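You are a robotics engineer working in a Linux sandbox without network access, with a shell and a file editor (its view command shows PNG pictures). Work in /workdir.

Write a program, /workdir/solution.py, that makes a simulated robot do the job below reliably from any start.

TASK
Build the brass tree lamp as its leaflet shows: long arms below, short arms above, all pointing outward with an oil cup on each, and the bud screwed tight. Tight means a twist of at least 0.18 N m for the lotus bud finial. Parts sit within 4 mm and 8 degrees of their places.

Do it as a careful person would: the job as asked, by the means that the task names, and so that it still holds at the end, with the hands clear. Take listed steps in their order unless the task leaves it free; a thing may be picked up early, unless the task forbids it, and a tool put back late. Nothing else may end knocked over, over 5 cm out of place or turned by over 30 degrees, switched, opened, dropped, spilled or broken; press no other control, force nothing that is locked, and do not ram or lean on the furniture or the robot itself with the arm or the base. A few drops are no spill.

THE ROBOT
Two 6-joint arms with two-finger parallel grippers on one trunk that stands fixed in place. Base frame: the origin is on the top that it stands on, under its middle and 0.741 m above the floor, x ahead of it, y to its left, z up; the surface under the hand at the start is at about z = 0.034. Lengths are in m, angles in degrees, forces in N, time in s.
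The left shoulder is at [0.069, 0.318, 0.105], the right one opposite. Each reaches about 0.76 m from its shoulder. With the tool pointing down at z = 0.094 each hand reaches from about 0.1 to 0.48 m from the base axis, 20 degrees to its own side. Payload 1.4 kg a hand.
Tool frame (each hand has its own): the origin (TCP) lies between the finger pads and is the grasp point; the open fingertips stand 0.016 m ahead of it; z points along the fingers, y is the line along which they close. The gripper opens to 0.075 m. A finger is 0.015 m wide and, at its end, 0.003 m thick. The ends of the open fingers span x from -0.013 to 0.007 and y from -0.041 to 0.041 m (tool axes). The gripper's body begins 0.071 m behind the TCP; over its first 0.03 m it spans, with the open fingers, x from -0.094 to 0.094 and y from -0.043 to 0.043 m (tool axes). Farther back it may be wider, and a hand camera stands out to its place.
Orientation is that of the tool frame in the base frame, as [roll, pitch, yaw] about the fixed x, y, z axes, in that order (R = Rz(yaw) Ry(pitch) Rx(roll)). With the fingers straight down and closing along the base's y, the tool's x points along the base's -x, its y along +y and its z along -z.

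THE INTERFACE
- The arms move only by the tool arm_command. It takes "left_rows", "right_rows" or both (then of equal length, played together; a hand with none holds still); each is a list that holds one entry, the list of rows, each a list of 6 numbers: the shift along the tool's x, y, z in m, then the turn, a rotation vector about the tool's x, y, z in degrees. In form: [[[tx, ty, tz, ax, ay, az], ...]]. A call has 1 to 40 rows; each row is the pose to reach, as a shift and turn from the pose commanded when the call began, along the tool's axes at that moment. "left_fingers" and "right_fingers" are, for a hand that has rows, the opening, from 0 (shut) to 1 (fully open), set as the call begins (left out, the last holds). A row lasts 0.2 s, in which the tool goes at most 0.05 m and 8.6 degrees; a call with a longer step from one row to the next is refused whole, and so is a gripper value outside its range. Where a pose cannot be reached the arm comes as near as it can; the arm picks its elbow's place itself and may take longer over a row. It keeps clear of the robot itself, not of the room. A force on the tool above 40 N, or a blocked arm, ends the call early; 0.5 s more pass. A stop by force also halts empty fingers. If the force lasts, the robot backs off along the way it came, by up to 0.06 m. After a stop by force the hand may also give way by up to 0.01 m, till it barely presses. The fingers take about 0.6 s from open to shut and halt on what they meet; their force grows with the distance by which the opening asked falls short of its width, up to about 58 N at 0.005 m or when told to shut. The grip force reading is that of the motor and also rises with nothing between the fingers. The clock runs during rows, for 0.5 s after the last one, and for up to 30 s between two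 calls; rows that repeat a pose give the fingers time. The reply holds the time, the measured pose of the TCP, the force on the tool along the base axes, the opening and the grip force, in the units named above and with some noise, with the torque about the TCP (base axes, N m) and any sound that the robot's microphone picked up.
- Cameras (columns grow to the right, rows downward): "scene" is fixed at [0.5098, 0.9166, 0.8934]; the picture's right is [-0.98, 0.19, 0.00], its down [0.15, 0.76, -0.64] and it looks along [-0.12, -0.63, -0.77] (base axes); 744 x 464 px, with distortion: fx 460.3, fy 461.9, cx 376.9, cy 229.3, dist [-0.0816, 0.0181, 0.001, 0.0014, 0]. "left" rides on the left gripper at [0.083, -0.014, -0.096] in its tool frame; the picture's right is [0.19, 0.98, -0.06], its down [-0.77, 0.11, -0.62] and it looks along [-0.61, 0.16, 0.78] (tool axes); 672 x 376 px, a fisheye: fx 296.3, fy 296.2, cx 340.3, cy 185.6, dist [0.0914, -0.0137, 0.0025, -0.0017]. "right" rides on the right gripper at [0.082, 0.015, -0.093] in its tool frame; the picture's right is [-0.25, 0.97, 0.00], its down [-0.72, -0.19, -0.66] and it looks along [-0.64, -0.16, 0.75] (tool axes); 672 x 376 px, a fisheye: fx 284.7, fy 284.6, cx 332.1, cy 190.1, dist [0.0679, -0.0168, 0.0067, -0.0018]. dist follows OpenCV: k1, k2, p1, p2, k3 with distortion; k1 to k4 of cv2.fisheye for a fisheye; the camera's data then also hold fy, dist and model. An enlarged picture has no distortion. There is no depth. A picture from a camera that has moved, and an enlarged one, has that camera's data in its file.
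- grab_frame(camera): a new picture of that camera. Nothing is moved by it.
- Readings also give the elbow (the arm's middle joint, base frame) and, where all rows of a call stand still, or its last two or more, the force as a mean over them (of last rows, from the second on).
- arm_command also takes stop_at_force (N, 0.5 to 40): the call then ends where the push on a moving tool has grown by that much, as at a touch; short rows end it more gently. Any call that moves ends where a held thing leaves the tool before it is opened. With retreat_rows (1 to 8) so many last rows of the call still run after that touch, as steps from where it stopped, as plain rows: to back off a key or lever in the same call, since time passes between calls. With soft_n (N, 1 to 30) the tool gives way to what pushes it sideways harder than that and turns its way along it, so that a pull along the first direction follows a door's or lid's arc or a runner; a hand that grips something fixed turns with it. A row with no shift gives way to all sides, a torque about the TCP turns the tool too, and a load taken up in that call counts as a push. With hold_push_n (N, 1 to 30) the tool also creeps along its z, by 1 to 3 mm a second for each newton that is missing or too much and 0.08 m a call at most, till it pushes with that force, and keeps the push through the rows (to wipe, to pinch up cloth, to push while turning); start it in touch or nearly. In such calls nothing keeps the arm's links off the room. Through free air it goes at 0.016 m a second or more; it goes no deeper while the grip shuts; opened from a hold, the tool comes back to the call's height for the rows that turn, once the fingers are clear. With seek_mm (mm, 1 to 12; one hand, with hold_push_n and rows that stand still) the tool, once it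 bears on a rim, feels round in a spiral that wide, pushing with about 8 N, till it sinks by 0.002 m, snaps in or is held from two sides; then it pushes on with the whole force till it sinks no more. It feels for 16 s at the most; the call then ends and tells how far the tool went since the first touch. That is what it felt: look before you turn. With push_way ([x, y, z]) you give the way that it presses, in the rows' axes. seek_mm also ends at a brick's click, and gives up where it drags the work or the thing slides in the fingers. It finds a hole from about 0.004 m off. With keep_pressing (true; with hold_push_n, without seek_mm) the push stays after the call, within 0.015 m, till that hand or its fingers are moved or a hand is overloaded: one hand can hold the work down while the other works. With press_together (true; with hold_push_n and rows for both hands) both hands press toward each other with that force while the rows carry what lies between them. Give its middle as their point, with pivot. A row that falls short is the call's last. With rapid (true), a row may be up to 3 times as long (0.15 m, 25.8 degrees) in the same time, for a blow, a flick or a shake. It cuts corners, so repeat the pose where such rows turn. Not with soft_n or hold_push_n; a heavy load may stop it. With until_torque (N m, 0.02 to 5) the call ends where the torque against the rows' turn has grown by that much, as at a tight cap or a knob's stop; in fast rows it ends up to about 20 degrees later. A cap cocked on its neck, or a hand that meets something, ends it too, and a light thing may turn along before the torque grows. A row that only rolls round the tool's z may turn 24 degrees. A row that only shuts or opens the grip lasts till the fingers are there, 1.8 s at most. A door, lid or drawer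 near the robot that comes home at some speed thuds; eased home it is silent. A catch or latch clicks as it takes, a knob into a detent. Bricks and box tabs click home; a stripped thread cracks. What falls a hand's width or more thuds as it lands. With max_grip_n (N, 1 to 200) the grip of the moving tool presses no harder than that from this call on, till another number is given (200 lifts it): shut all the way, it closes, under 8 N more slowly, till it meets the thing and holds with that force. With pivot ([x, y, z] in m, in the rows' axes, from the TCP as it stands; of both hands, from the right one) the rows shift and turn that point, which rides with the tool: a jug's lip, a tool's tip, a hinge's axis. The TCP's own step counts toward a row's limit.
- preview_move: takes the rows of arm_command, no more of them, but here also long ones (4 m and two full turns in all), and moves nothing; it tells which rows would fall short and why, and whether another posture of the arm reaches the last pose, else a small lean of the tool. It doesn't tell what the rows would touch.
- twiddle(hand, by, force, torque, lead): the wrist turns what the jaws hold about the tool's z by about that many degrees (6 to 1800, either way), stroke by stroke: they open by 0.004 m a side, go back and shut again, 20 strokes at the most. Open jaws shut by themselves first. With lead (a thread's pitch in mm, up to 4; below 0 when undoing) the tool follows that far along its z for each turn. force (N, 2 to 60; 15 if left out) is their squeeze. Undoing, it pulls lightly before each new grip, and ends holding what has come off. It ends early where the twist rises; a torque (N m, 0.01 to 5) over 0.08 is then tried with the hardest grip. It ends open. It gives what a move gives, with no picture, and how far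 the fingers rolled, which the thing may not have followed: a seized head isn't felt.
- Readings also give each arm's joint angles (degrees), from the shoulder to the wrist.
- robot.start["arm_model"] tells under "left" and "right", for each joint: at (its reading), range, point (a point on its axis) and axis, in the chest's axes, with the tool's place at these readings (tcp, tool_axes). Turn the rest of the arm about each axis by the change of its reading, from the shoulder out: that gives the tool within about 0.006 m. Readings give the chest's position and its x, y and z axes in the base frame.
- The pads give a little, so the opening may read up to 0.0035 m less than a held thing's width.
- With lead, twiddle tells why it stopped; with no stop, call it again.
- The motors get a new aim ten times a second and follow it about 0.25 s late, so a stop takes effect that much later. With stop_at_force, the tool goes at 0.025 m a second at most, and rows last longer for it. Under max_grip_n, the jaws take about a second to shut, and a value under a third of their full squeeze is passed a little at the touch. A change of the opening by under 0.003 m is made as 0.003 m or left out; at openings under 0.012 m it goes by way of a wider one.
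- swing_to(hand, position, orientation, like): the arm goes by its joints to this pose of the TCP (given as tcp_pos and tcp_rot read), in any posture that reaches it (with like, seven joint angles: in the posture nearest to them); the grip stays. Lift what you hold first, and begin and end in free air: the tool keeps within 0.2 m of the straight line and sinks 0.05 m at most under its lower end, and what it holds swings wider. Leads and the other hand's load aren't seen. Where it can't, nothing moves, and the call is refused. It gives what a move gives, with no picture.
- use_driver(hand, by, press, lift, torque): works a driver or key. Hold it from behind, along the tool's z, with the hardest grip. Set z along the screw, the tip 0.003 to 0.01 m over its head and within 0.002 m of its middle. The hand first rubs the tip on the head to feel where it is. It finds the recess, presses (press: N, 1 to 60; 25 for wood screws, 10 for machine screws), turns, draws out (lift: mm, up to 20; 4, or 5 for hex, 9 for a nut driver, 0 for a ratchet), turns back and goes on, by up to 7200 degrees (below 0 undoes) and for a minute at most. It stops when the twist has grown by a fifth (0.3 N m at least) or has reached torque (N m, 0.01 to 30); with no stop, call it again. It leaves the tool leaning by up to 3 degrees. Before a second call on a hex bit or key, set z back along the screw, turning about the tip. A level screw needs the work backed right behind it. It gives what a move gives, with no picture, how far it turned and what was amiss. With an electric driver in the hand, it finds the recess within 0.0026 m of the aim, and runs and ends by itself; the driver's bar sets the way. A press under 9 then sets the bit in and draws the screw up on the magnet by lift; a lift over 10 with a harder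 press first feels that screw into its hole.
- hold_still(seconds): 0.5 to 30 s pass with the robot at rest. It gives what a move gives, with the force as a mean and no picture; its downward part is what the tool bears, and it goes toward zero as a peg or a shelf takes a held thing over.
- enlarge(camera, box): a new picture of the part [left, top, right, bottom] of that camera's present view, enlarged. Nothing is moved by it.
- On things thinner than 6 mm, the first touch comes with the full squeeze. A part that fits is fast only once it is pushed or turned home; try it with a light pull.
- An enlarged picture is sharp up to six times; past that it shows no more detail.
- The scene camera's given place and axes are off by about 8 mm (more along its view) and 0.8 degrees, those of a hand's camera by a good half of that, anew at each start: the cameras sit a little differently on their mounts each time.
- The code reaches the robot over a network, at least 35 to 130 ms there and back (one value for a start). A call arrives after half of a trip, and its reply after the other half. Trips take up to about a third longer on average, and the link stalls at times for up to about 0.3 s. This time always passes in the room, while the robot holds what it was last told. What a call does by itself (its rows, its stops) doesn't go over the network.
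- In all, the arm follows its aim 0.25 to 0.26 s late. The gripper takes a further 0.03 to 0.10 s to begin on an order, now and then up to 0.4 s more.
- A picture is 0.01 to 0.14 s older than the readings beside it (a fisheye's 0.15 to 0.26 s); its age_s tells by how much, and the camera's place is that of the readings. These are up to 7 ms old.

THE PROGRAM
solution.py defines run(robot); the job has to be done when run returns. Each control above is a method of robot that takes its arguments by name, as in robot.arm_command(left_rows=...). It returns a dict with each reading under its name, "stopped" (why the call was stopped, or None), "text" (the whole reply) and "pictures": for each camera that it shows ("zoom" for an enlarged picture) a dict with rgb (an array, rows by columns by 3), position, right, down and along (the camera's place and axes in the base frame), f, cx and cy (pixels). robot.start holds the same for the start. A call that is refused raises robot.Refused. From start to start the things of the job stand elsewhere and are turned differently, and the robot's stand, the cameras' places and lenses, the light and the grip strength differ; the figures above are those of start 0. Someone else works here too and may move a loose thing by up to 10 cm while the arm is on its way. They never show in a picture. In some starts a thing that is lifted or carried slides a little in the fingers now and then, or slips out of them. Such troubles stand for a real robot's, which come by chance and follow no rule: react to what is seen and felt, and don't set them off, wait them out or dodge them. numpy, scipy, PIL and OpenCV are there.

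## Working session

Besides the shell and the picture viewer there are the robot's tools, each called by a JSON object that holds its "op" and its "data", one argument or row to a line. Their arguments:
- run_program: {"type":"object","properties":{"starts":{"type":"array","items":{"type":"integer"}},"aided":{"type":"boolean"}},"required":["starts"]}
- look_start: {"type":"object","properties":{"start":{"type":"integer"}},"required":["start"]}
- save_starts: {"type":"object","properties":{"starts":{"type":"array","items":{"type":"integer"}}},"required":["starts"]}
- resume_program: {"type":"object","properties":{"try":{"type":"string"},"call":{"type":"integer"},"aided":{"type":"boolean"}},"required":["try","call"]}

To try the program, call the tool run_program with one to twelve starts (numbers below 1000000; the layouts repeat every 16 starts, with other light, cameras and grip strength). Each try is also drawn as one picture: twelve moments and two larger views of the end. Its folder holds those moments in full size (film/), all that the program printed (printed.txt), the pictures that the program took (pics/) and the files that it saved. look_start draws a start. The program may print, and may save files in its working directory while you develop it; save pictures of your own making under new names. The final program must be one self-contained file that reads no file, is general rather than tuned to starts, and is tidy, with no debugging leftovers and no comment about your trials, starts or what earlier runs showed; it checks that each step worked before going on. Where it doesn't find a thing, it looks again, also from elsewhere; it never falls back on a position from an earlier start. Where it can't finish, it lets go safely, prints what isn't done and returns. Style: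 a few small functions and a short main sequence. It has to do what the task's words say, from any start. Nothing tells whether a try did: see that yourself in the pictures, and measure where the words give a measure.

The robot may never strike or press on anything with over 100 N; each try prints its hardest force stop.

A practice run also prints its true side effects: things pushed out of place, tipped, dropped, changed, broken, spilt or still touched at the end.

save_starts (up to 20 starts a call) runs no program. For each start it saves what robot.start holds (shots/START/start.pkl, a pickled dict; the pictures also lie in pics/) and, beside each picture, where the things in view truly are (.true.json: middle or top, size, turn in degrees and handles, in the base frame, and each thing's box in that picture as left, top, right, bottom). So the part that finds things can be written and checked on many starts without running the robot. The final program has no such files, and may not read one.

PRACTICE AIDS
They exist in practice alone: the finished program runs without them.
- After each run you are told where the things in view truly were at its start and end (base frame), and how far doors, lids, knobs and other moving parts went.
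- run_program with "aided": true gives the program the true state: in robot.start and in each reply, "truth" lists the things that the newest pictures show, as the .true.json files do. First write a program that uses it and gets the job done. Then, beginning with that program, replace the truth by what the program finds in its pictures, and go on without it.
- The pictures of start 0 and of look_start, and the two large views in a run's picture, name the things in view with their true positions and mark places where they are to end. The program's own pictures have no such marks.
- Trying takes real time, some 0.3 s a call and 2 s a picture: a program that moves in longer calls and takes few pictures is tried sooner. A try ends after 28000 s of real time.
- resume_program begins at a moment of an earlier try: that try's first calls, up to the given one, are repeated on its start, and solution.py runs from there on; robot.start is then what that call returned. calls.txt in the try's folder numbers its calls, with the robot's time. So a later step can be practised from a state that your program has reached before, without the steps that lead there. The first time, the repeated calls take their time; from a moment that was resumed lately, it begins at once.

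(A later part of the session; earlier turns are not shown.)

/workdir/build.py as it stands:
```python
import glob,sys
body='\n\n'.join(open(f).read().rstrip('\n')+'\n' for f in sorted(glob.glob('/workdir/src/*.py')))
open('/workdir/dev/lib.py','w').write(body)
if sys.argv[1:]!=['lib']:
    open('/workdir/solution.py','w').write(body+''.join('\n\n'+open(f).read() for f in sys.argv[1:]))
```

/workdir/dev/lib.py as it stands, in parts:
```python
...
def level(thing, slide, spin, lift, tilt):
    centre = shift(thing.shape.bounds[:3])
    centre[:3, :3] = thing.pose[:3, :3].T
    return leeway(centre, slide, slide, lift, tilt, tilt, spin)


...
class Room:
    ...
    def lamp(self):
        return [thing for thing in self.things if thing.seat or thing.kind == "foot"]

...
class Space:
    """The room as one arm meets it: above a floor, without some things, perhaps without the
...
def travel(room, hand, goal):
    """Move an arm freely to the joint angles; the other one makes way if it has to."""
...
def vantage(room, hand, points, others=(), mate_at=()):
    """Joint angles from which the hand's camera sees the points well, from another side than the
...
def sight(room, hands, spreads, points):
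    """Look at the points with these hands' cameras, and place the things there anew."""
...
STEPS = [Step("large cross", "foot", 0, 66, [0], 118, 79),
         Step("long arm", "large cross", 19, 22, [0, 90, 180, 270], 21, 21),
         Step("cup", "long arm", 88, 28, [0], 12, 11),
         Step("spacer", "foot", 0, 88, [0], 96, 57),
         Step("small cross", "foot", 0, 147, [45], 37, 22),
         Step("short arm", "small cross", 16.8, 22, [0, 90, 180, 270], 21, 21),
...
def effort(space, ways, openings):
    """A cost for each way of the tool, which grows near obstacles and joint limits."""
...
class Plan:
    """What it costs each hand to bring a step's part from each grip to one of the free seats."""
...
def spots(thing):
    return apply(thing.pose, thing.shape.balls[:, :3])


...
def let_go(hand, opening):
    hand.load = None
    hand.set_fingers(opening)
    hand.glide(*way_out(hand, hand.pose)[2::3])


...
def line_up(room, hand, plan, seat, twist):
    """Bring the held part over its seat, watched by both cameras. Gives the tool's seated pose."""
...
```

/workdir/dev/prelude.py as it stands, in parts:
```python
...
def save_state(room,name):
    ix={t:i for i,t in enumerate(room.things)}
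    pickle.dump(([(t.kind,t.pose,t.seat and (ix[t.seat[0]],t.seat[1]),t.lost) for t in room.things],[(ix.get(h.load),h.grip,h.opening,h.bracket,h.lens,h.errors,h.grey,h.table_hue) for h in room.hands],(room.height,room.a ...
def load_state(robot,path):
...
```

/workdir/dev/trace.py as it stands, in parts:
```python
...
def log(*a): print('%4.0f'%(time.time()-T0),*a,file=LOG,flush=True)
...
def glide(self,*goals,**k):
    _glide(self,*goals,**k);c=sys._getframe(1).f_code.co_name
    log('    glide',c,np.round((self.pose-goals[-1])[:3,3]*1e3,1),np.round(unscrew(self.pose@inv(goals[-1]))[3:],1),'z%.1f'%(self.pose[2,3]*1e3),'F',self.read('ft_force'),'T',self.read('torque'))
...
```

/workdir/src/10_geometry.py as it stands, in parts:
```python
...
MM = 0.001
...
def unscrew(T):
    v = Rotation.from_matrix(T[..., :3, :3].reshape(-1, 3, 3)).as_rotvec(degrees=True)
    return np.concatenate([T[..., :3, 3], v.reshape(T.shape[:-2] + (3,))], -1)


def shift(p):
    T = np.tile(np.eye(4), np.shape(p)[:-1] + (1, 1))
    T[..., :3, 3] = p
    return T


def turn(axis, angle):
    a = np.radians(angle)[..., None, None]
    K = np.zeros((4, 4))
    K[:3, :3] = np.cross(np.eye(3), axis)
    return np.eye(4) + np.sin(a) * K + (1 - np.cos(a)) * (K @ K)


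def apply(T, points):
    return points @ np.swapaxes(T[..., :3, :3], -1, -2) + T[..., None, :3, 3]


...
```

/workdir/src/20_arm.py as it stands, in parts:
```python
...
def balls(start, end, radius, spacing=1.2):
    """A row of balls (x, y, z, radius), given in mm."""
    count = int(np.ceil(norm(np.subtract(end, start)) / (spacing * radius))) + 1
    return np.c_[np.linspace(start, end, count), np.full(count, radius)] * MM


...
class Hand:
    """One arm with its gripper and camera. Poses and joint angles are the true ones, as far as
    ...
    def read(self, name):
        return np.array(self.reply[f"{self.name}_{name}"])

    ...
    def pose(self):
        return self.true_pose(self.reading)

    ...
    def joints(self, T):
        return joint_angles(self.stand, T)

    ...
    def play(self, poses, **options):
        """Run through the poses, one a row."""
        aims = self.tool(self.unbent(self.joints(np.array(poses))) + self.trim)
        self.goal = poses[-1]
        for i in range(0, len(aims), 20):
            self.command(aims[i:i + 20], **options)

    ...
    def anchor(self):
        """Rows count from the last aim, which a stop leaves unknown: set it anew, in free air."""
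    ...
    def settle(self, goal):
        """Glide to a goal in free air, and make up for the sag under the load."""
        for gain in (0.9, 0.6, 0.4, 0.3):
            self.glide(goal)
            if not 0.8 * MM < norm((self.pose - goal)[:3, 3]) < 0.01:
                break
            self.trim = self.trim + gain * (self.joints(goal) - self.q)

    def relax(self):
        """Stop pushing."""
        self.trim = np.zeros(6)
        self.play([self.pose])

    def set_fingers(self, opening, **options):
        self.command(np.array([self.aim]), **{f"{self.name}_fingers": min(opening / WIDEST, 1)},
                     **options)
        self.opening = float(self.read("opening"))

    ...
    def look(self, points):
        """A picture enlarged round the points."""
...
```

```bash
cd /workdir && cat runs/023_start18/log.txt; cut -c1-190 runs/023_start23/log.txt
```

```text
   6 pick left large cross
   7     fingers left 28.0 -> 28.5 0.1 F [-0.2 -0.9 -1.5]
  10   fit1 large cross q0.91 [ 0.8  1.2 -0.1] [-0.7  0.3 -0. ]
  12     glide pick [ 0.2  0.1 -0. ] [0.1 0.2 0. ] z12.2 F [-1.2 -0.1 -0.5] T [-0.05 -0.01 -0.01]
  13     fingers left 0.0 -> 0.0 37.9 F [ 0.5 -0.2 -0.2]
  13     fingers left 28.0 -> 27.9 0.0 F [ 0.3  0.2 -0.6]
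  15     glide let_go [ 0.8 -0.2  0.3] [ 0.1 -0.2 -0.2] z81.7 F [ 1.2  0.5 -0.3] T [ 0.01 -0.01  0.03]
  15 SETBACK the fingers missed the large cross
   6 pick left large cross
   7     fingers left 28.0 -> 28.1 0.0 F [0.  0.4 0.7]
  10   fit1 large cross q0.92 [-0.2  0.7 -0.6] [-1.3  1.4 -0.2]
  12     glide pick [ 0.2 -1.2 -0.6] [-0.2  0.1 -0.1] z10.5 F [ 0.  -0.2 -0.3] T [-0.02 -0.01 -0.02]
  12     fingers left 0.0 -> 15.2 57.8 F [ 0.9 -1.   0.1]
  16     glide pick [-1.7 -0.8 -1.3] [-0.1  0.7  0.1] z79.4 F [-1.1 -0.4 -1.9] T [ 0.02  0.06 -0.03]
  16   fit2 large cross q0.87 [ 0.5 -0.6  0.4] [-0.2  0.5 -0.1]
  16 insert left large cross
  28   fit3 large cross q0.63 [-2.3  1.7 -0.5] [ 0.4 -0.3 -0.5] foot q0.61 [-0.8  2.3 -0.6] [-0.1 -0.   1.7]
  31     glide settle [-2.3  2.  -2.4] [0.4 0.8 0.4] z190.4 F [-0.4  0.2 -1.4] T [0.05 0.02 0.  ]
  33     glide settle [-1.  -0.2 -0.6] [-0.   0.3 -0.1] z192.2 F [ 0.1  0.4 -0.9] T [ 0.03  0.02 -0.04]
  35     glide settle [-0.5 -0.6 -0. ] [ 0.2 -0.2 -0.1] z192.7 F [-0.6  0.3 -2.6] T [0.02 0.05 0.02]
  37     glide settle [-0.5 -0.6 -0.1] [ 0.2 -0.  -0. ] z179.6 F [-0.5  0.1 -2.1] T [0.04 0.01 0.01]
  40     glide settle [ 0.5 -0.7  0.5] [-0.1 -0.1 -0.2] z167.2 F [-0.1 -0.2 -1.9] T [0.03 0.04 0.02]
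  42     glide settle [-0.9 -0.4 -0.6] [ 0.1  0.1 -0. ] z166.2 F [ 1.6  0.2 -1.2] T [0.03 0.05 0.  ]
  44     glide settle [0.5 0.6 0.5] [-0.2  0.2  0.1] z167.2 F [ 0.7 -0.2 -1.3] T [0.04 0.01 0.  ]
  46     glide settle [0.6 0.2 0.3] [-0.   0.   0.2] z167.1 F [-1.8  0.1 -2. ] T [0.03 0.03 0.  ]
  48     glide settle [-0.3  0.3 -0.2] [ 0.1 -0.2  0.1] z153.6 F [ 0.  -0.5 -0.9] T [ 0.03  0.04 -0.02]
  50     glide slide_on [ 0.1  0.1 -0.1] [-0.  -0.1  0.2] z147.6 F [ 1.8 -0.5 -2. ] T [0.03 0.04 0.  ]
  52     glide slide_on [-0.3 -0.4  0.5] [-0.1 -0.2  0.1] z140.6 F [ 0.7  0.3 -1.6] T [ 0.02  0.04 -0.01]
  52     glide slide_on [-0.3 -0.4  0.8] [-0.1 -0.2  0. ] z133.3 F [ 1.1  0.4 -1.3] T [0.01 0.04 0.  ]
  53     glide slide_on [-0.3 -0.6  1.2] [-0.1 -0.3 -0. ] z126.1 F [ 0.9  0.8 -1.3] T [-0.03  0.08 -0.01]
  54     glide slide_on [-0.1 -0.1  1.2] [-0.2 -0.2  0.1] z118.4 F [ 0.8 -0.7 -1.6] T [0.04 0.02 0.  ]
  55     glide slide_on [-0.3 -0.3  1.7] [-0.1 -0.3  0.1] z111.4 F [-0.8  0.5 -0.4] T [0.01 0.07 0.01]
  56     glide slide_on [-0.3 -0.6  1.2] [-0.2 -0.4 -0. ] z103.3 F [-0.1  0.5 -0.8] T [ 0.04  0.02 -0.02]
  57     glide slide_on [-0.2 -0.4  1.2] [-0.1 -0.3  0.1] z95.6 F [ 0.4 -0.4 -1.2] T [ 0.02  0.03 -0.02]
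  58     glide slide_on [-0.4 -0.5  1.2] [-0.2 -0.4 -0. ] z87.9 F [ 0.3 -0.9  0. ] T [ 0.03  0.03 -0.02]
  59     glide slide_on [-0.4 -0.2  1.5] [-0.1 -0.2  0. ] z80.7 F [-0.3  0.1 -1.4] T [0.03 0.03 0.  ]
  60     glide slide_on [ 0.1 -1.   2.6] [-0.2 -0.5 -0.1] z74.2 F [-2.4  1.7  2.2] T [ 0.05 -0.02 -0.04]
  62     fingers left 23.2 -> 23.4 0.1 F [0.6 1.1 0.1]
  64     glide let_go [-0.5 -1.2  0. ] [ 0.  -0.1 -0.1] z143.3 F [0.6 0.  0.2] T [-0.01 -0.05  0.03]
  65   fit4 large cross q0.46 [-0.9  0.7  0.3] [ 0.1 -0.5  0.5]
  71 pick left spacer
  77     fingers left 45.0 -> 45.2 0.1 F [0.8 0.4 0.3]
  79   fit5 spacer q0.76 [-0.4  0.4  1.1] [-0.2  0.1  0.1]
  81     glide pick [-0.  -0.6  0. ] [-0.   0.  -0.1] z25.8 F [-0.2  0.4  0.4] T [0.03 0.02 0.04]
  82     fingers left 0.0 -> 31.4 58.1 F [-0.1  0.4 -0.3]
  85     glide pick [-1.7 -0.5 -1.6] [-0.   0.6  0.1] z94.2 F [ 0.4  0.8 -1.4] T [-0.01 -0.01  0.02]
  86   fit6 spacer q0.65 [-0.9 -0.  -0.3] [-0.   0.2  1. ]
  86 insert left spacer
  96   fit7 spacer q0.63 [ 0.3 -0.4 -0.2] [-0.2 -0.2 -0.7] foot q0.69 [ 0.7 -1.   0.3] [ 0.  0. -0.]
  99     glide settle [-3.   0.7 -3. ] [ 0.3  0.8 -0. ] z203.6 F [ 0.5 -0.5 -2. ] T [-0.01  0.02 -0.02]
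 101     glide settle [ 0.6  0.2 -0.4] [0.1 0.  0.2] z206.2 F [ 2.   0.6 -0.9] T [ 0.03 -0.01 -0.01]
 104     glide settle [ 0.2  0.5 -0.5] [0.1 0.1 0.3] z193.0 F [-0.3  0.3 -1. ] T [ 0.   -0.01  0.02]
 106     glide settle [ 0.1  0.2 -0.4] [0.1 0.2 0.4] z180.1 F [ 1.6  0.1 -2. ] T [0.02 0.01 0.02]
 109     glide settle [0.4 0.1 0.5] [0.1 0.  0.3] z168.1 F [-0.7  0.6 -1.8] T [ 0.01 -0.01 -0.02]
 111     glide slide_on [-0.5 -0.6 -0.1] [0.  0.1 0.2] z161.4 F [ 0.9  0.3 -0.3] T [0.02 0.03 0.  ]
 112     glide slide_on [-0.4  0.5  0.1] [0.  0.1 0.3] z153.8 F [ 1.   0.1 -0.1] T [-0.01  0.03  0.01]
 113     glide slide_on [-0.4 -0.   0.3] [-0.  -0.   0.2] z146.1 F [ 0.5 -0.7  0.2] T [-0.01  0.04  0.  ]
 114     glide slide_on [-0.5  0.5  1.1] [-0.  -0.   0.3] z139.0 F [ 1.   0.3 -0.2] T [0.   0.   0.02]
 115     glide slide_on [-0.5 -0.3  0.8] [-0.  -0.1  0.2] z131.0 F [ 0.   0.6 -0.6] T [0.   0.03 0.04]
 116     glide slide_on [-0.4  0.3  0.9] [-0.  -0.   0.3] z123.1 F [-0.7  0.6 -0.3] T [ 0.    0.02 -0.01]
 117     glide slide_on [-0.5  0.1  0.5] [-0.1 -0.1  0.2] z114.9 F [ 0.3 -0.6 -0.8] T [0.   0.03 0.02]
 119     glide slide_on [-0.  -1.2  3.3] [-0.4 -0.3 -0. ] z109.9 F [-3.8  3.   7.8] T [ 0.   -0.04 -0.04]
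 121     fingers left 39.4 -> 39.3 0.0 F [0.2 0.8 0.8]
 123     glide let_go [-0.3  0.  -0.1] [0.  0.1 0.2] z175.1 F [0.5 0.  0.6] T [0.03 0.   0.  ]
 125   fit8 spacer q0.59 [0.2 0.6 1.4] [ 0.4  0.2 -0.5]
 126 pick left small cross
 128     fingers left 60.0 -> 60.1 0.1 F [-0.7 -0.3 -1.3]
 131   fit9 small cross q0.88 [-0.1  1.9 -0.5] [-0.2  1.5 -0.1]
 133     glide pick [-1.5 -0.2 -1.5] [-0.1  0.3  0.1] z9.2 F [ 0.9 -0.7  0. ] T [ 0.04  0.01 -0.01]
 135     fingers left 0.0 -> 47.5 57.6 F [-2.2 -0.4 -0.4]
 138     glide pick [-1.1 -0.6 -1.6] [ 0.1  0.4 -0. ] z78.3 F [-0.1 -0.3 -1. ] T [-0.01  0.    0.06]
 138   fit10 small cross q0.93 [0.1 0.1 0.9] [-0.   0.3 -0. ]
 138 insert left small cross
 148   fit11 small cross q0.88 [ 0.3 -0.4  0.3] [ 0.  -0.   0.2] foot q0.84 [ 1.  -1.1 -0.5] [-0.  0.  0.]
 152     glide settle [-1.2  0.2 -2.2] [-0.   0.3  0.1] z185.3 F [ 0.3 -0.1 -1.1] T [-0.02  0.01  0.01]
 154     glide settle [-0.6 -0.   0.6] [ 0.1  0.2 -0.1] z188.2 F [ 0.2 -0.1 -1.1] T [-0.02  0.02 -0.01]
 156     glide settle [-0.3  0.1  0.5] [ 0.1  0.2 -0.1] z188.1 F [-1.7 -0.1 -1.5] T [-0.02  0.02  0.  ]
 158     glide settle [0.4 0.3 0.6] [ 0.2 -0.   0. ] z175.2 F [-0.5  0.4 -1.5] T [0.   0.01 0.01]
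 160     glide slide_on [ 0.3 -0.   0.3] [0.2 0.2 0. ] z168.8 F [ 0.7  0.1 -0.6] T [-0.03  0.02  0.  ]
 162     glide slide_on [ 0.1 -0.3 -0.2] [ 0.3  0.4 -0. ] z161.3 F [ 2.7 -0.6 -1.1] T [0.   0.06 0.02]
 163     glide slide_on [-0.2 -0.2 -0.7] [ 0.3  0.4 -0. ] z153.7 F [ 1.9 -0.4  0. ] T [0.01 0.05 0.03]
 165     glide slide_on [ 0.4 -0.3  4. ] [ 0.  -0.3 -0. ] z151.3 F [-1.5  1.1  7.6] T [-0.01  0.06 -0.01]
 167     fingers left 55.5 -> 55.4 0.0 F [-0.5  0.1 -0.2]
 169     glide let_go [-0.7 -0.5 -0.1] [ 0.1  0.1 -0.3] z223.3 F [-0.3  0.   0.3] T [-0.03  0.02  0.  ]
 171   fit12 small cross q0.93 [ 0.  -0.4  1.2] [ 0.1 -0.3 -0.2]
 173 PLAN 1.3853213833700218
 173 pick right bud
 175     fingers right 42.0 -> 41.9 0.1 F [-1.9 -2.  -1.8]
 178   fit13 bud q0.62 [0.9 0.3 0.4] [-0.1  0.2  0.6]
 180     glide pick [-0.1 -0.1  0.7] [-0.1 -0.1 -0.1] z14.9 F [0.7 0.1 0.3] T [ 0.   -0.01 -0.01]
 180     fingers right 0.0 -> 29.4 57.8 F [0.3 1.  1.8]
 184     glide pick [ 0.2  0.4 -0.9] [-0.2 -0.1 -0. ] z83.9 F [-1.1  0.4 -0.6] T [-0.05  0.01  0.01]
 185   fit14 bud q0.80 [-2.   0.3  2.7] [-1.1  1.9 -0.8]
 185 SAVED 199.0 [ -0.     0.01   0.04  67.09  68.34 -70.58] 0.03807551879568624
 185 arc 260 135
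 208   fit15 bud q0.63 [-0.5  1.   0.8] [-0.   0.2  0.4] foot q0.49 [-1.6  0.6  0.2] [-0.  -0.1 -0. ]
 211     glide settle [-0.6 -0.  -1.2] [-0.2  0.4  0.1] z211.2 F [-0.5  0.3 -0.6] T [ 0.   -0.01  0.  ]
 213     glide settle [-0.6 -0.2 -2.4] [-0.5  0.4  0. ] z210.0 F [-0.4 -1.4 -1.6] T [-0.02 -0.01 -0.01]
 215     glide settle [0.3 0.1 1.8] [ 0.2 -0.3  0.1] z214.3 F [-0.7  0.1 -1. ] T [-0.05 -0.02  0.  ]
 217     glide settle [ 0.6 -0.4 -0.6] [-0.2  0.1 -0.1] z211.8 F [ 0.6  2.  -1. ] T [ 0.01  0.01 -0.04]
 220     glide run [-0.4  0.2  0.2] [ 0.1 -0.2 -0.1] z209.6 F [-0.6 -0.7 -2.2] T [ 0.01  0.02 -0.02]
 220 down15 xy [-0.35 -0.05] z15.2 F [-0.6 -0.7 -2.2] T [ 0.01  0.02 -0.02] 0.0294
 222     glide run [-0.3 -0.2  1.7] [ 0.4 -0.2  0. ] z209.1 F [-0.4 -0.4  0.3] T [ 0.01  0.01 -0.02]
 222 down13 xy [-0.17 -0.07] z14.7 F [-0.4 -0.4  0.3] T [ 0.01  0.01 -0.02] 0.0294
 226     glide run [0.  0.3 3.2] [ 0.6 -0.6  0. ] z208.6 F [-0.9  0.1 -0.4] T [ 0.   -0.01  0.02]
 226 down11 xy [-0.33  0.79] z14.2 F [-0.9  0.1 -0.4] T [ 0.   -0.01  0.02] 0.0294
 230     glide run [-0.4  0.2  4.7] [ 1.  -0.9  0.1] z208.1 F [0.9 0.9 1.7] T [-0.01 -0.02  0.02]
 230 down9 xy [-0.57  0.75] z13.8 F [0.9 0.9 1.7] T [-0.01 -0.02  0.02] 0.0294
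 234 SETBACK the right arm was stopped: stopped in row 9 (right hand): the torque grew by the amount asked; the commanded pose is now the measured one
 234     TEXT ['stopped in row 9 (right hand): the torque grew by the amount asked; the commanded pose is now the measured one'] [43.5, 33.8, 0.0, -38.5, 46.3, 2.0] [-26.3, -11.4, 1.1, 62.5,
 234 stop xy [2.88 2.25] z15.0 F [-1.8 -0.9 -1.4] T [ 0.02 -0.01  0.02] 0.0294
 234 SAVED 238.7
 235 more2 xy [2.77 2.51] z15.3 F [1.  0.2 0.9] T [0.09 0.07 0.08] 0.0294
 237 more4 xy [4.31 3.1 ] z15.6 F [2.4 0.9 1.5] T [0.24 0.14 0.21] 0.0294
 239 more6 xy [5.25 3.08] z15.8 F [ 3.4 -1.8  0.7] T [0.39 0.2  0.32] 0.0294
 240 more8 xy [6.25 4.46] z15.7 F [ 2.6 -2.2  0.2] T [0.36 0.19 0.32] 0.0294
 242 more10 xy [7.12 4.34] z15.8 F [ 5.  -0.9  0.7] T [0.49 0.31 0.42] 0.0294
 243 more12 xy [8.58 3.89] z11.6 F [ 4.5 -1.8 -0.3] T [0.21 0.13 0.21] 0.0294
 244 more14 xy [9.65 4.02] z10.5 F [ 3.6 -2.2 -2.3] T [0.27 0.18 0.32] 0.0294
 245 more16 xy [9.92 3.43] z8.9 F [ 4.  -3.4 -1.9] T [0.29 0.16 0.29] 0.0294
 246 more18 xy [11.75  4.04] z8.5 F [ 4.  -4.5 -2. ] T [0.42 0.13 0.39] 0.0294
 247 more20 xy [12.33  3.35] z7.0 F [ 3.8 -5.7 -1.6] T [0.58 0.2  0.5 ] 0.0294
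 250     fingers right 38.4 -> 38.0 0.1 F [ 2.6 -2.5 -0.3]
 253     glide let_go [ 3.5 -2.4 -6.2] [-0.9  0.5 -1.1] z243.6 F [ 1.4 -2.7 -0.8] T [0.09 0.04 0.11]
```

View /workdir/runs/023_start23/film.png

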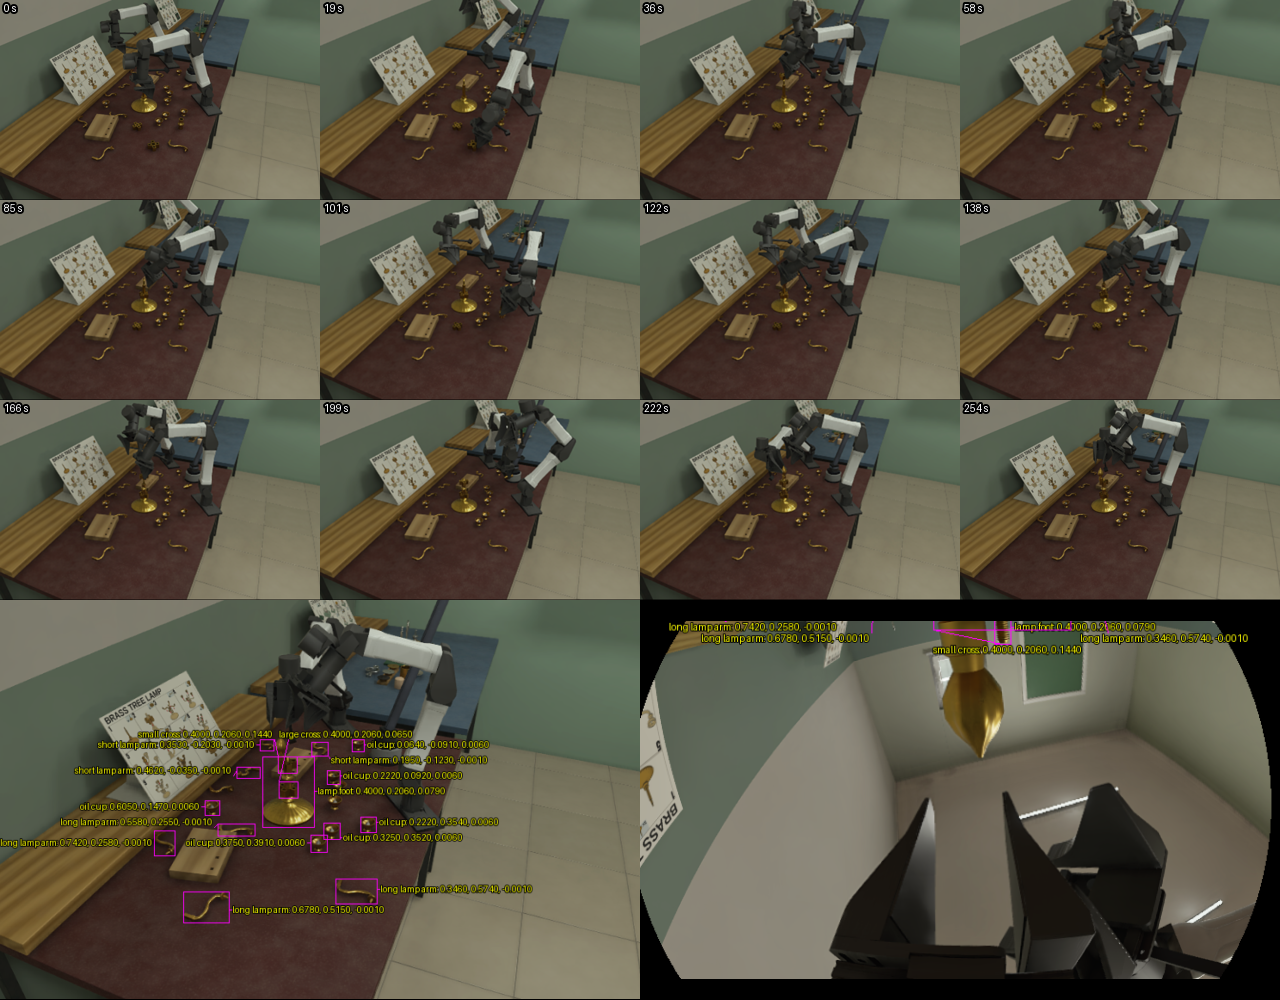

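```bash
cd /workdir && grep -n "19[89]\.\|20[0-3]\." runs/023_start23/calls.txt | cut -c1-150 | head; cp runs/023_start23/state.pkl cache/s23_bud.pkl
cat > dev/main_x.py <<'EOF'
def arc(room,hand,grip,opening,foot,zs):
    A=np.arange(0,720,5)
    ways=foot.pose@turn(Z,A)[:,None]@shift(np.outer(zs,Z))@grip
    ok=np.isfinite(effort(Space(room,hand,alone=True,without=[t for t in room.things if t.kind=='bud']),ways,opening))
    lab,n=ndimage.label(ok);k=np.bincount(lab)[1:].argmax()+1
    return A[lab==k][::-1][1:-1]
def run(robot):
    room=load_state(robot,'/workdir/cache/s23_bud.pkl')
    hand=room.hands[1];bud=hand.load
    plan=Plan(room,STEPS[7])
    foot=room.things[0];s=room.size
    A=arc(room,hand,hand.grip,hand.opening+.009,foot,[.169*s,.2*s]);log('arc',A[0],A[-1]);A=A[:30]
    seated=line_up(room,hand,plan,plan.seats[0],turn(Z,A[0]))
    at=lambda z,a:foot.pose@shift((.169*s+z*MM)*Z)@turn(Z,a)@hand.grip
    def st(tag):
        P=inv(foot.pose)@hand.pose@inv(hand.grip);log(tag,'xy',P[:2,3]*1e3,'z%.1f'%(P[2,3]*1e3-169*s),'F',hand.read('ft_force'),'T',hand.read('torque'),hand.read('opening'))
    pts=apply(at(10,0)@inv(hand.grip),bud.shape.balls[:,:3])
    travel(room,hand.mate,vantage(room,hand.mate,pts,[],hand.joints(at(10,A[::3]))))
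    hand.settle(at(18,A[0]))
    for z in (15,13,11,9,7,5,3):
        hand.glide(at(z,A[0]));st(f'down{z}')
        if (hand.pose-at(z,A[0]))[2,3]>.004: break
    hand.load=None
    for k in range(24):
        try:
            for part in np.array_split(A,2): hand.play(at(z,part),until_torque=.25);st(f' turn{k}')
        except Setback: st('stop');break
        if k<2:
            hand.glide(at(z+9,A[-1]),tremble=False);st('pull');hand.glide(at(z,A[-1]))
        hand.trim*=0;z=(hand.pose-at(0,A[-1]))[2,3]*1e3 if k==0 else z
        hand.set_fingers(hand.opening+.009);hand.play(at(z,A[::-1]))
        if k%3==0:
            bud.pose=at(z,0)@inv(hand.grip)
            try: sight(room,[hand,hand.mate],{bud:level(bud,MM,.1,2*MM,1),room.lamp[-1]:level(room.lamp[-1],MM,1,MM,.3)},spots(bud))
            except Setback: pass
            z=(bud.pose-foot.pose)[2,3]*1e3-169*s;log('BUD z',z)
        hand.set_fingers(0,max_grip_n=25)
    save_state(room,'state2.pkl');log('SAVED',hand.reply['time_s'])
    C=shift(bud.pose[:3,3]);P=hand.pose
    for a in range(2,22,2): hand.play([C@turn(Z,-a)@inv(C)@P]*2);st(f'more{a}')
    hand.relax();let_go(hand,hand.opening+.009)
EOF
python3 build.py dev/prelude.py dev/trace.py dev/main_x.py
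```

```text
108:108 199.0 s arm_command
109:109 199.0 s enlarge
110:110 201.9 s arm_command
111:111 203.7 s arm_command
```

{"op": "resume_program", "data": {
  "try": "023_start23",
  "call": 108,
  "aided": true
}}

```text
start 23: the program ran to its end; ended at 504 s after 138 calls; force stops 0; side effects: none; picture: runs/024_start23/film.png
truly, at the start (base frame, m): lamp foot middle [0.4, 0.206, 0.079], turned -50.0 degrees; large cross middle [0.455, 0.542, 0.002], turned 82.0 degrees; long lamp arm middle [0.742, 0.258, -0.001], turned 120.0 degrees; oil cup middle [0.375, 0.391, 0.006], turned -96.0 degrees; long lamp arm middle [0.678, 0.515, -0.001], turned -136.0 degrees; oil cup middle [0.064, -0.091, 0.006], turned -119.0 degrees; long lamp arm middle [0.346, 0.574, -0.001], turned 143.0 degrees; oil cup middle [0.605, 0.147, 0.006], turned -61.0 degrees; long lamp arm middle [0.558, 0.255, -0.001], turned 163.0 degrees; oil cup middle [0.325, 0.352, 0.006], turned 19.0 degrees; small cross middle [0.488, 0.385, 0.002], turned 104.0 degrees; short lamp arm middle [0.462, -0.035, -0.001], turned 56.0 degrees; oil cup middle [0.222, 0.354, 0.006], turned 118.0 degrees; short lamp arm middle [0.195, -0.123, -0.001], turned -43.0 degrees; oil cup middle [0.222, 0.092, 0.006], turned 108.0 degrees; short lamp arm middle [0.353, -0.203, -0.001], turned 131.0 degrees
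truly, at the end (base frame, m): lamp foot middle [0.397, 0.21, 0.079], turned -53.0 degrees; large cross middle [0.398, 0.21, 0.065], turned 37.0 degrees; long lamp arm middle [0.742, 0.258, -0.001], turned 120.0 degrees; oil cup middle [0.375, 0.391, 0.006], turned -96.0 degrees; long lamp arm middle [0.678, 0.515, -0.001], turned -136.0 degrees; long lamp arm middle [0.346, 0.574, -0.001], turned 143.0 degrees; oil cup middle [0.605, 0.147, 0.006], turned -61.0 degrees; long lamp arm middle [0.558, 0.255, -0.001], turned 163.0 degrees; oil cup middle [0.325, 0.352, 0.006], turned 19.0 degrees; small cross middle [0.397, 0.21, 0.144], turned 82.0 degrees; short lamp arm middle [0.462, -0.035, -0.001], turned 56.0 degrees; oil cup middle [0.222, 0.354, 0.006], turned 118.0 degrees; short lamp arm middle [0.195, -0.123, -0.001], turned -43.0 degrees; oil cup middle [0.222, 0.092, 0.006], turned 108.0 degrees; short lamp arm middle [0.353, -0.203, -0.001], turned 131.0 degrees; oil cup middle [0.268, 0.226, 0.006], turned -21.0 degrees
```

```bash
cd /workdir && grep -v "glide run" runs/024_start23/log.txt | cut -c1-170
```

```text
 153 arc 260 135
 179   fit1 bud q0.64 [-0.9  1.9  1.1] [ 1.   0.5 -0.2] foot q0.49 [-0.3  0.2  0.1] [-0. -0.  0.]
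 188     glide settle [-0.5  0.3 -1.4] [-0.2  0.2 -0. ] z210.8 F [-0.1  0.3  0.4] T [ 0.01 -0.01 -0.01]
 190     glide settle [-0.  -0.3 -0.6] [-0.3  0.4  0.1] z211.6 F [ 0.5 -0.6 -0.4] T [ 0.01  0.02 -0.02]
 192 down15 xy [ 0.03 -0.36] z14.4 F [-0.4  0.4 -1.6] T [-0.02  0.02  0.01] 0.0294
 194 down13 xy [ 0.55 -0.78] z12.0 F [-1.8 -1.8 -1.8] T [-0.03  0.02 -0.03] 0.0294
 198 down11 xy [ 0.08 -0.96] z8.5 F [ 2.2  1.4 -0.8] T [ 0.    0.   -0.01] 0.0294
 202 down9 xy [ 0.03 -0.9 ] z6.8 F [ 0.2  0.5 -0.8] T [-0.04 -0.03  0.  ] 0.0294
 205 down7 xy [ 0.08 -0.21] z8.5 F [-2.8 -1.3 -2.2] T [-0.03  0.02  0.  ] 0.0294
 209 down5 xy [-0.22 -0.55] z6.3 F [-2.3 -1.3 -0.8] T [-0.01 -0.02  0.03] 0.0294
 213 down3 xy [ 0.87 -0.23] z6.0 F [-1.3 -0.6  0.3] T [0.01 0.   0.06] 0.0294
 218  turn0 xy [-2.2   0.81] z7.0 F [-2.5 -4.3  1.7] T [-0.05 -0.03  0.04] 0.0294
 224  turn0 xy [-0.29  0.62] z5.3 F [-0.6 -1.4  0.5] T [-0.06  0.09  0.03] 0.0294
 226 pull xy [0.05 0.57] z7.0 F [-2.6 -3.8 -6.1] T [ 0.27 -0.03 -0.02] 0.0294
 230     fingers right 38.4 -> 38.3 0.1 F [0.1 0.2 0.8]
 236   fit2 bud q0.41 [-0.8  0.2 -0.7] [-0.4  0.2  0. ] small cross q0.38 [-1.   1.7 -0.5] [-0.2  0.2 -0.7]
 236 BUD z 5.006311517085749
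 237     fingers right 0.0 -> 29.7 21.6 F [1.4 1.1 0.7]
 242  turn1 xy [-1.84  0.04] z7.1 F [-1.1 -3.9  1.2] T [-0.04 -0.07  0.  ] 0.0297
 247  turn1 xy [-0.94  0.26] z5.2 F [-0.7 -3.3 -0.3] T [ 0.07 -0.08  0.05] 0.0297
 249 pull xy [-0.26 -0.73] z7.0 F [-1.2 -3.3 -5.3] T [0.26 0.06 0.02] 0.0297
 253     fingers right 38.7 -> 38.9 0.1 F [0.4 0.3 1. ]
 258     fingers right 0.0 -> 29.7 21.9 F [-1.1 -1.9 -0.2]
 262  turn2 xy [-1.01  1.17] z7.1 F [1.5 2.2 0.6] T [-0.08 -0.04  0.01] 0.0297
 268  turn2 xy [-0.75  0.03] z4.8 F [-1.2 -3.   0.1] T [0.01 0.   0.03] 0.0297
 269     fingers right 38.7 -> 38.9 0.1 F [-0.9 -2.7  0.1]
 273     fingers right 0.0 -> 30.0 22.0 F [-2.2 -1.2  0.7]
 279  turn3 xy [-1.88  0.82] z6.2 F [3.3 6.4 0.4] T [-0.06  0.06  0.06] 0.03
 284  turn3 xy [-0.81 -0.12] z4.2 F [-1.2 -3.8  0.2] T [-0.01  0.03  0.02] 0.03
 285     fingers right 39.0 -> 38.9 0.0 F [-1.4 -1.6  0.4]
 290   fit3 bud q0.35 [-0.5 -0.5  0.1] [-1.6  0.4  0. ] small cross q0.42 [ 0.6 -0.5  0.9] [-0.1 -0.1  0.2]
 290 BUD z 5.1343157063003275
 291     fingers right 0.0 -> 29.4 21.7 F [ 0.1  0.  -0.3]
 296  turn4 xy [-1.26  0.64] z8.5 F [2.2 3.7 0.7] T [-0.07 -0.04  0.05] 0.0294
 301  turn4 xy [-1.48 -0.04] z6.1 F [-1.6 -2.   1. ] T [-0.04  0.01  0.04] 0.0294
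 301     fingers right 38.4 -> 38.6 0.0 F [-0.4 -1.5  0.4]
 306     fingers right 0.0 -> 29.4 22.8 F [-2.1 -0.9  0.7]
 311  turn5 xy [-2.37  0.94] z7.5 F [-2.  -4.1  1.5] T [-0.04 -0.05  0.06] 0.0294
 316  turn5 xy [-1.32 -0.34] z5.6 F [-0.4 -2.9 -0.3] T [ 0.05 -0.06  0.04] 0.0294
 317     fingers right 38.4 -> 38.6 0.1 F [-0.2 -1.7 -0.4]
 321     fingers right 0.0 -> 29.4 21.4 F [-0.2  0.7  0.2]
 326  turn6 xy [-0.99  0.43] z7.4 F [2.1 2.1 0.7] T [-0.11  0.01  0.04] 0.0294
 331  turn6 xy [-1.01 -0.29] z5.3 F [-0.8 -2.4  0.4] T [-0.01 -0.03  0.03] 0.0294
 332     fingers right 38.4 -> 38.6 0.0 F [-0.2 -1.9 -0.7]
 337   fit4 bud q0.37 [-0.5 -0.2 -4. ] [-1.   0.3 -0. ] small cross q0.31 [-1.1 -0.6 -3.3] [-0.   0.3  0.3]
 337 BUD z 1.090604954976584
 339     fingers right 0.0 -> 29.7 23.0 F [-1.9 -1.1 -0.7]
 343  turn7 xy [-0.77  1.21] z5.1 F [1.4 3.  1.3] T [-0.04  0.02  0.05] 0.0297
 348  turn7 xy [-0.48 -0.06] z2.7 F [-1.4 -2.5  1.2] T [-0.14 -0.04 -0.01] 0.0297
 349     fingers right 38.7 -> 38.9 0.0 F [ 0.  -1.   0.2]
 354     fingers right 0.0 -> 30.0 22.1 F [0.7 0.1 1.9]
 359  turn8 xy [-0.71  1.42] z4.5 F [4.3 5.  0.2] T [-0.07 -0.05  0.01] 0.03
 364  turn8 xy [-0.28  0.05] z1.8 F [-2.2 -2.1  0. ] T [0.03 0.07 0.05] 0.03
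 365     fingers right 39.0 -> 38.9 0.1 F [-0.7 -0.7 -0.2]
 369     fingers right 0.0 -> 30.0 21.8 F [-2.1 -0.4 -0.5]
 374  turn9 xy [-2.49 -0.25] z2.6 F [-3.2 -3.6  1.7] T [-0.02 -0.13  0.06] 0.03
 379  turn9 xy [-1.04 -0.31] z0.7 F [-2.  -2.7 -0.2] T [-0.01 -0.03  0.03] 0.03
 380     fingers right 39.0 -> 38.9 0.0 F [-1.1 -1.8 -0.9]
 385   fit5 bud q0.40 [-0.7  0.1  1.5] [-0.6 -0.  -0. ] small cross q0.43 [0.5 0.8 2.4] [-0.2  0.  -0.9]
 385 BUD z 2.5578438383625155
 386     fingers right 0.0 -> 29.7 22.5 F [-0.7 -0.5  0.1]
 392  turn10 xy [-1.85  0.12] z4.3 F [-0.5  0.   0.9] T [-0.09 -0.1   0.02] 0.0297
 397  turn10 xy [-1.07 -0.35] z2.3 F [-1.4 -3.   0. ] T [-0.01 -0.06  0.01] 0.0297
 398     fingers right 38.7 -> 38.6 0.1 F [-0.7 -0.7  1.1]
 402     fingers right 0.0 -> 29.7 22.4 F [-1.  -2.4 -1. ]
 407  turn11 xy [-1.4   0.33] z4.8 F [1.4 1.3 1. ] T [-0.07 -0.01  0.03] 0.0297
 412  turn11 xy [-1.18 -0.36] z2.9 F [-0.6 -0.3 -1. ] T [0.01 0.03 0.03] 0.0297
 413     fingers right 38.7 -> 38.9 0.1 F [-0.5 -2.5 -0.1]
 417     fingers right 0.0 -> 29.7 22.3 F [0.6 0.2 0.4]
 422  turn12 xy [-2.67 -1.17] z2.5 F [ 0.2 -0.3  0.9] T [ 0.   -0.07  0.06] 0.0297
 427  turn12 xy [-1.65 -0.63] z0.6 F [-2.  -2.2 -0.2] T [ 0.17 -0.02  0.07] 0.0297
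 428     fingers right 38.7 -> 38.6 0.1 F [-0.8 -1.4  0.3]
 432   fit6 bud q0.38 [-1.2  0.4 -3. ] [-1.2  0.4  0. ] small cross q0.35 [-0.8  0.9 -1.5] [-0.1  0.1 -0. ]
 432 BUD z -0.49201601844472975
 434     fingers right 0.0 -> 29.7 22.4 F [-1.9 -1.9  0.1]
 439  turn13 xy [-2.75  0.31] z4.1 F [ 0.  -0.7  0.3] T [ 0.07 -0.13  0.08] 0.0297
 445  turn13 xy [-2.79 -0.74] z1.2 F [-2.1 -2.2  2.2] T [0.03 0.07 0.04] 0.0297
 446     fingers right 38.7 -> 38.6 0.0 F [-1.  -2.2  0.2]
 450     fingers right 0.0 -> 29.7 22.0 F [-1.8 -2.2  0.6]
 456  turn14 xy [-3.2  -1.93] z0.0 F [-2.5 -4.   0.8] T [-0.03 -0.02  0.06] 0.0297
 461  turn14 xy [-3.7  -0.99] z-2.1 F [-4.2 -3.4  0.6] T [ 0.06 -0.01  0.24] 0.03
 462     fingers right 38.7 -> 38.9 0.1 F [-0.6 -0.5 -0.4]
 468     fingers right 0.0 -> 29.7 21.9 F [-1.1 -0.3 -0.5]
 471 SETBACK the right arm was stopped: stopped in row 4 (right hand): the torque grew by the amount asked; the commanded pose is now the measured one
 471     TEXT ['stopped in row 4 (right hand): the torque grew by the amount asked; the commanded pose is now the measured one'] [40.2, 45.7, -18.1, -30.0, 69.1, 1.7] [46
 471 stop xy [-0.46 -1.07] z-3.6 F [-2.3 -1.5  0.1] T [ 0.07 -0.06 -0.19] 0.03
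 471 SAVED 488.0
 473 more2 xy [-0.69 -0.83] z-3.3 F [0.3 2.2 1.1] T [-0.03  0.09  0.09] 0.03
 475 more4 xy [-0.32 -1.07] z-2.9 F [1.4 2.1 2.3] T [-0.02  0.08  0.02] 0.0297
 476 more6 xy [-0.95 -1.51] z-2.6 F [ 1.5  2.1 -0.5] T [ 0.02 -0.01  0.06] 0.0297
 478 more8 xy [-1.07 -1.81] z-2.7 F [ 1.4  1.7 -0.6] T [ 0.01 -0.05  0.02] 0.0297
 479 more10 xy [-0.73 -2.1 ] z-2.8 F [-2.6 -2.9  0.1] T [ 0.08 -0.15 -0.18] 0.0297
 481 more12 xy [-1.89 -2.87] z-2.5 F [1.8 1.6 0.2] T [-0.02  0.1   0.22] 0.0297
 482 more14 xy [-1.74 -3.16] z-2.8 F [0.  0.  0.7] T [0.02 0.09 0.12] 0.0297
 484 more16 xy [-1.61 -3.43] z-3.1 F [ 1.6 -0.1  0.9] T [0.   0.02 0.09] 0.0297
 486 more18 xy [-1.68 -4.21] z-2.9 F [ 0.8 -1.1 -0.6] T [ 0.01 -0.1   0.03] 0.0294
 488 more20 xy [-1.66 -4.78] z-3.0 F [ 0.4 -1.9  1.9] T [0.   0.02 0.1 ] 0.0294
 490     fingers right 38.7 -> 38.3 0.1 F [ 0.  -1.1  0. ]
 492     glide let_go [-0.1  0.1 -0.1] [-0.1  0.   0.3] z240.7 F [0.1 0.7 0.2] T [0.   0.01 0.  ]
```

```bash
cd /workdir && ls runs/024_start23 runs/024_start23/pics runs/024_start23/film | head -70; cat mont.py; sed -n 1,112p dev/off.py | grep "^def"
```

```text
runs/024_start23:
calls.txt
film
film.png
fit1.pkl
fit2.pkl
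fit3.pkl
fit4.pkl
fit5.pkl
fit6.pkl
log.txt
pics
printed.txt
solution.py
state2.pkl

runs/024_start23/film:
00_0s.png
01_29s.png
02_51s.png
03_85s.png
04_116s.png
05_147s.png
06_175s.png
07_224s.png
08_285s.png
09_352s.png
10_414s.png
11_504s.png

runs/024_start23/pics:
142_zoom.json
142_zoom.png
143_zoom.json
143_zoom.png
166_zoom.json
166_zoom.png
167_zoom.json
167_zoom.png
191_zoom.json
191_zoom.png
192_zoom.json
192_zoom.png
213_zoom.json
213_zoom.png
214_zoom.json
214_zoom.png
235_zoom.json
235_zoom.png
236_zoom.json
236_zoom.png
257_zoom.json
257_zoom.png
258_zoom.json
258_zoom.png
import sys,cv2,numpy as np
def mont(files,out,cols=2,w=700,h=None,label=True):
    ims=[cv2.imread(f) if isinstance(f,str) else f for f in files]
    h=h or int(max(w*i.shape[0]/i.shape[1] for i in ims))
    t=[]
    for f,i in zip(files,ims):
        s=min(w/i.shape[1],h/i.shape[0]); j=cv2.resize(i,None,fx=s,fy=s,interpolation=cv2.INTER_AREA if s<1 else cv2.INTER_CUBIC)[:h,:w]
        c=np.zeros((h,w,3),np.uint8); c[:j.shape[0],:j.shape[1]]=j
        if label and isinstance(f,str): cv2.putText(c,f.split('/')[-1][:-4],(3,14),0,0.5,(0,255,255),1)
        t.append(c)
    while len(t)%cols: t.append(np.zeros((h,w,3),np.uint8))
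    cv2.imwrite(out,np.vstack([np.hstack(t[k:k+cols]) for k in range(0,len(t),cols)]))
if __name__=='__main__':
    mont(sys.argv[3:],'/workdir/view/m.png',int(sys.argv[1]),int(sys.argv[2]))
def _rs(self,k): self.__dict__.update(self.sized(k).__dict__)
def load_survey(path):
def show(ims,cols,w): mont([np.ascontiguousarray(i[...,::-1]) if i.ndim==3 else cv2.cvtColor(i,cv2.COLOR_GRAY2BGR) for i in ims],'/workdir/view/m.png',cols,w)
def load_close(d='/workdir/runs/012_start12/'):
def upright(v,size=660,gain=1.0):
def ortho(v,T,xr,yr,px=8,s=0.967,gain=0.7,gridstep=5):
def facing(v,p):
def ee(thing,view,pose,*a):
def overlay(v,things,others=(),crop=True,size=400,gain=0.75):
def calibrated(path):
def mosaic(room,views,step=.002):
def furnished(f):
def spath(f): return glob.glob(f'/workdir/runs/01[1356]_start{f}/survey.pkl')[0]
def furnished(f,name='things'):
def resect(room,views,v,G=None,search=45):
```

```bash
cd /workdir && python3 mont.py 4 340 runs/024_start23/pics/{142,143,166,167,213,214,257,258}_zoom.png; cat runs/024_start23/printed.txt | head
```

```text
(no output)
```

View /workdir/view/m.png

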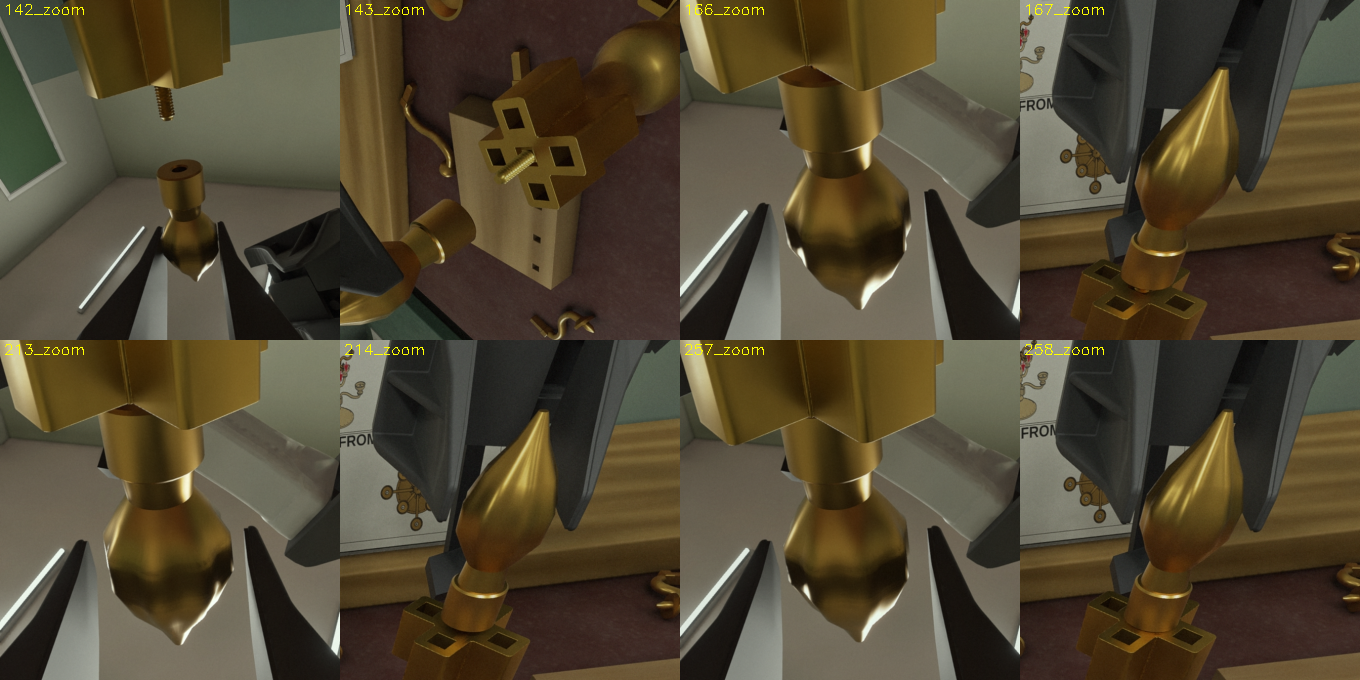

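```bash
cd /workdir && grep -n " 48[5-9]\." runs/024_start23/calls.txt | cut -c1-150 | head; cp runs/024_start23/state2.pkl cache/s23_tight.pkl
cat > dev/main_x.py <<'EOF'
def run(robot):
    room=load_state(robot,'/workdir/cache/s23_tight.pkl')
    hand=room.hands[1];bud=[t for t in room.things if t.kind=='bud'][0]
    foot=room.things[0];s=room.size
    B=hand.pose@inv(hand.grip);bud.pose=B.copy();B[:3,:3]=turn(Z,np.degrees(np.arctan2(B[1,0],B[0,0])))[:3,:3]
    at=lambda a:B@turn(Z,-a)@hand.grip
    _e=robot.enlarge;last={}
    def enl(self,box):
        r=_e(camera=self.name,box=[int(v) for v in box]);last['t']=r.get('truth');return r['pictures']['zoom']
    Hand.enlarge=enl
    def st(tag):
        hand.mate.look(np.vstack([spots(bud),spots(room.lamp[-1])]))
        P=inv(B)@hand.pose@inv(hand.grip);log(tag,P[:3,3]*1e3,unscrew(P)[3:],'F',hand.read('ft_force'),'T',hand.read('torque'),hand.read('opening'),[(t.get('middle'),t.get('turn')) if isinstance(t,dict) and 'turn' in t else t for t in last['t'] if 'small' in str(t)])
    hand.set_fingers(hand.opening+.009);hand.anchor()
    for force in (25,200):
        hand.glide(at(0));hand.set_fingers(0,max_grip_n=force);st('grip')
        for a in range(3,36,3): hand.play([at(a)]*2);st(f'more{a}')
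        hand.set_fingers(hand.opening+.009)
    hand.glide(at(0));st('free')
    for a in range(3,36,3): hand.play([at(a)]*2);log(a,'F',hand.read('ft_force'),'T',hand.read('torque'))
EOF
python3 build.py dev/prelude.py dev/trace.py dev/main_x.py
```

```text
231:231 485.1 s arm_command
232:232 486.5 s arm_command
233:233 488.0 s arm_command
234:234 489.0 s arm_command
235:235 489.9 s arm_command
```

{"op": "resume_program", "data": {
  "try": "024_start23",
  "call": 233,
  "aided": true
}}

```text
start 23: the program ran to its end; ended at 537 s after 67 calls; force stops 0; side effects: tl finial is still touched; picture: runs/025_start23/film.png
truly, at the start (base frame, m): lamp foot middle [0.4, 0.206, 0.079], turned -50.0 degrees; large cross middle [0.455, 0.542, 0.002], turned 82.0 degrees; long lamp arm middle [0.742, 0.258, -0.001], turned 120.0 degrees; oil cup middle [0.375, 0.391, 0.006], turned -96.0 degrees; long lamp arm middle [0.678, 0.515, -0.001], turned -136.0 degrees; oil cup middle [0.064, -0.091, 0.006], turned -119.0 degrees; long lamp arm middle [0.346, 0.574, -0.001], turned 143.0 degrees; oil cup middle [0.605, 0.147, 0.006], turned -61.0 degrees; long lamp arm middle [0.558, 0.255, -0.001], turned 163.0 degrees; oil cup middle [0.325, 0.352, 0.006], turned 19.0 degrees; small cross middle [0.488, 0.385, 0.002], turned 104.0 degrees; short lamp arm middle [0.462, -0.035, -0.001], turned 56.0 degrees; oil cup middle [0.222, 0.354, 0.006], turned 118.0 degrees; short lamp arm middle [0.195, -0.123, -0.001], turned -43.0 degrees; oil cup middle [0.222, 0.092, 0.006], turned 108.0 degrees; short lamp arm middle [0.353, -0.203, -0.001], turned 131.0 degrees
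truly, at the end (base frame, m): lamp foot middle [0.391, 0.213, 0.079], turned -71.0 degrees; large cross middle [0.392, 0.213, 0.065], turned 20.0 degrees; long lamp arm middle [0.742, 0.258, -0.001], turned 120.0 degrees; oil cup middle [0.375, 0.391, 0.006], turned -96.0 degrees; long lamp arm middle [0.678, 0.515, -0.001], turned -136.0 degrees; long lamp arm middle [0.346, 0.574, -0.001], turned 143.0 degrees; oil cup middle [0.605, 0.147, 0.006], turned -61.0 degrees; long lamp arm middle [0.558, 0.255, -0.001], turned 163.0 degrees; oil cup middle [0.325, 0.352, 0.006], turned 19.0 degrees; small cross middle [0.391, 0.213, 0.144], turned 64.0 degrees; short lamp arm middle [0.462, -0.035, -0.001], turned 56.0 degrees; short lamp arm middle [0.195, -0.123, -0.001], turned -43.0 degrees; oil cup middle [0.222, 0.092, 0.006], turned 108.0 degrees; short lamp arm middle [0.353, -0.203, -0.001], turned 131.0 degrees; short lamp arm middle [0.559, 0.038, -0.001], turned -172.0 degrees; lamp column middle [0.391, 0.213, 0.104], turned -106.0 degrees
```

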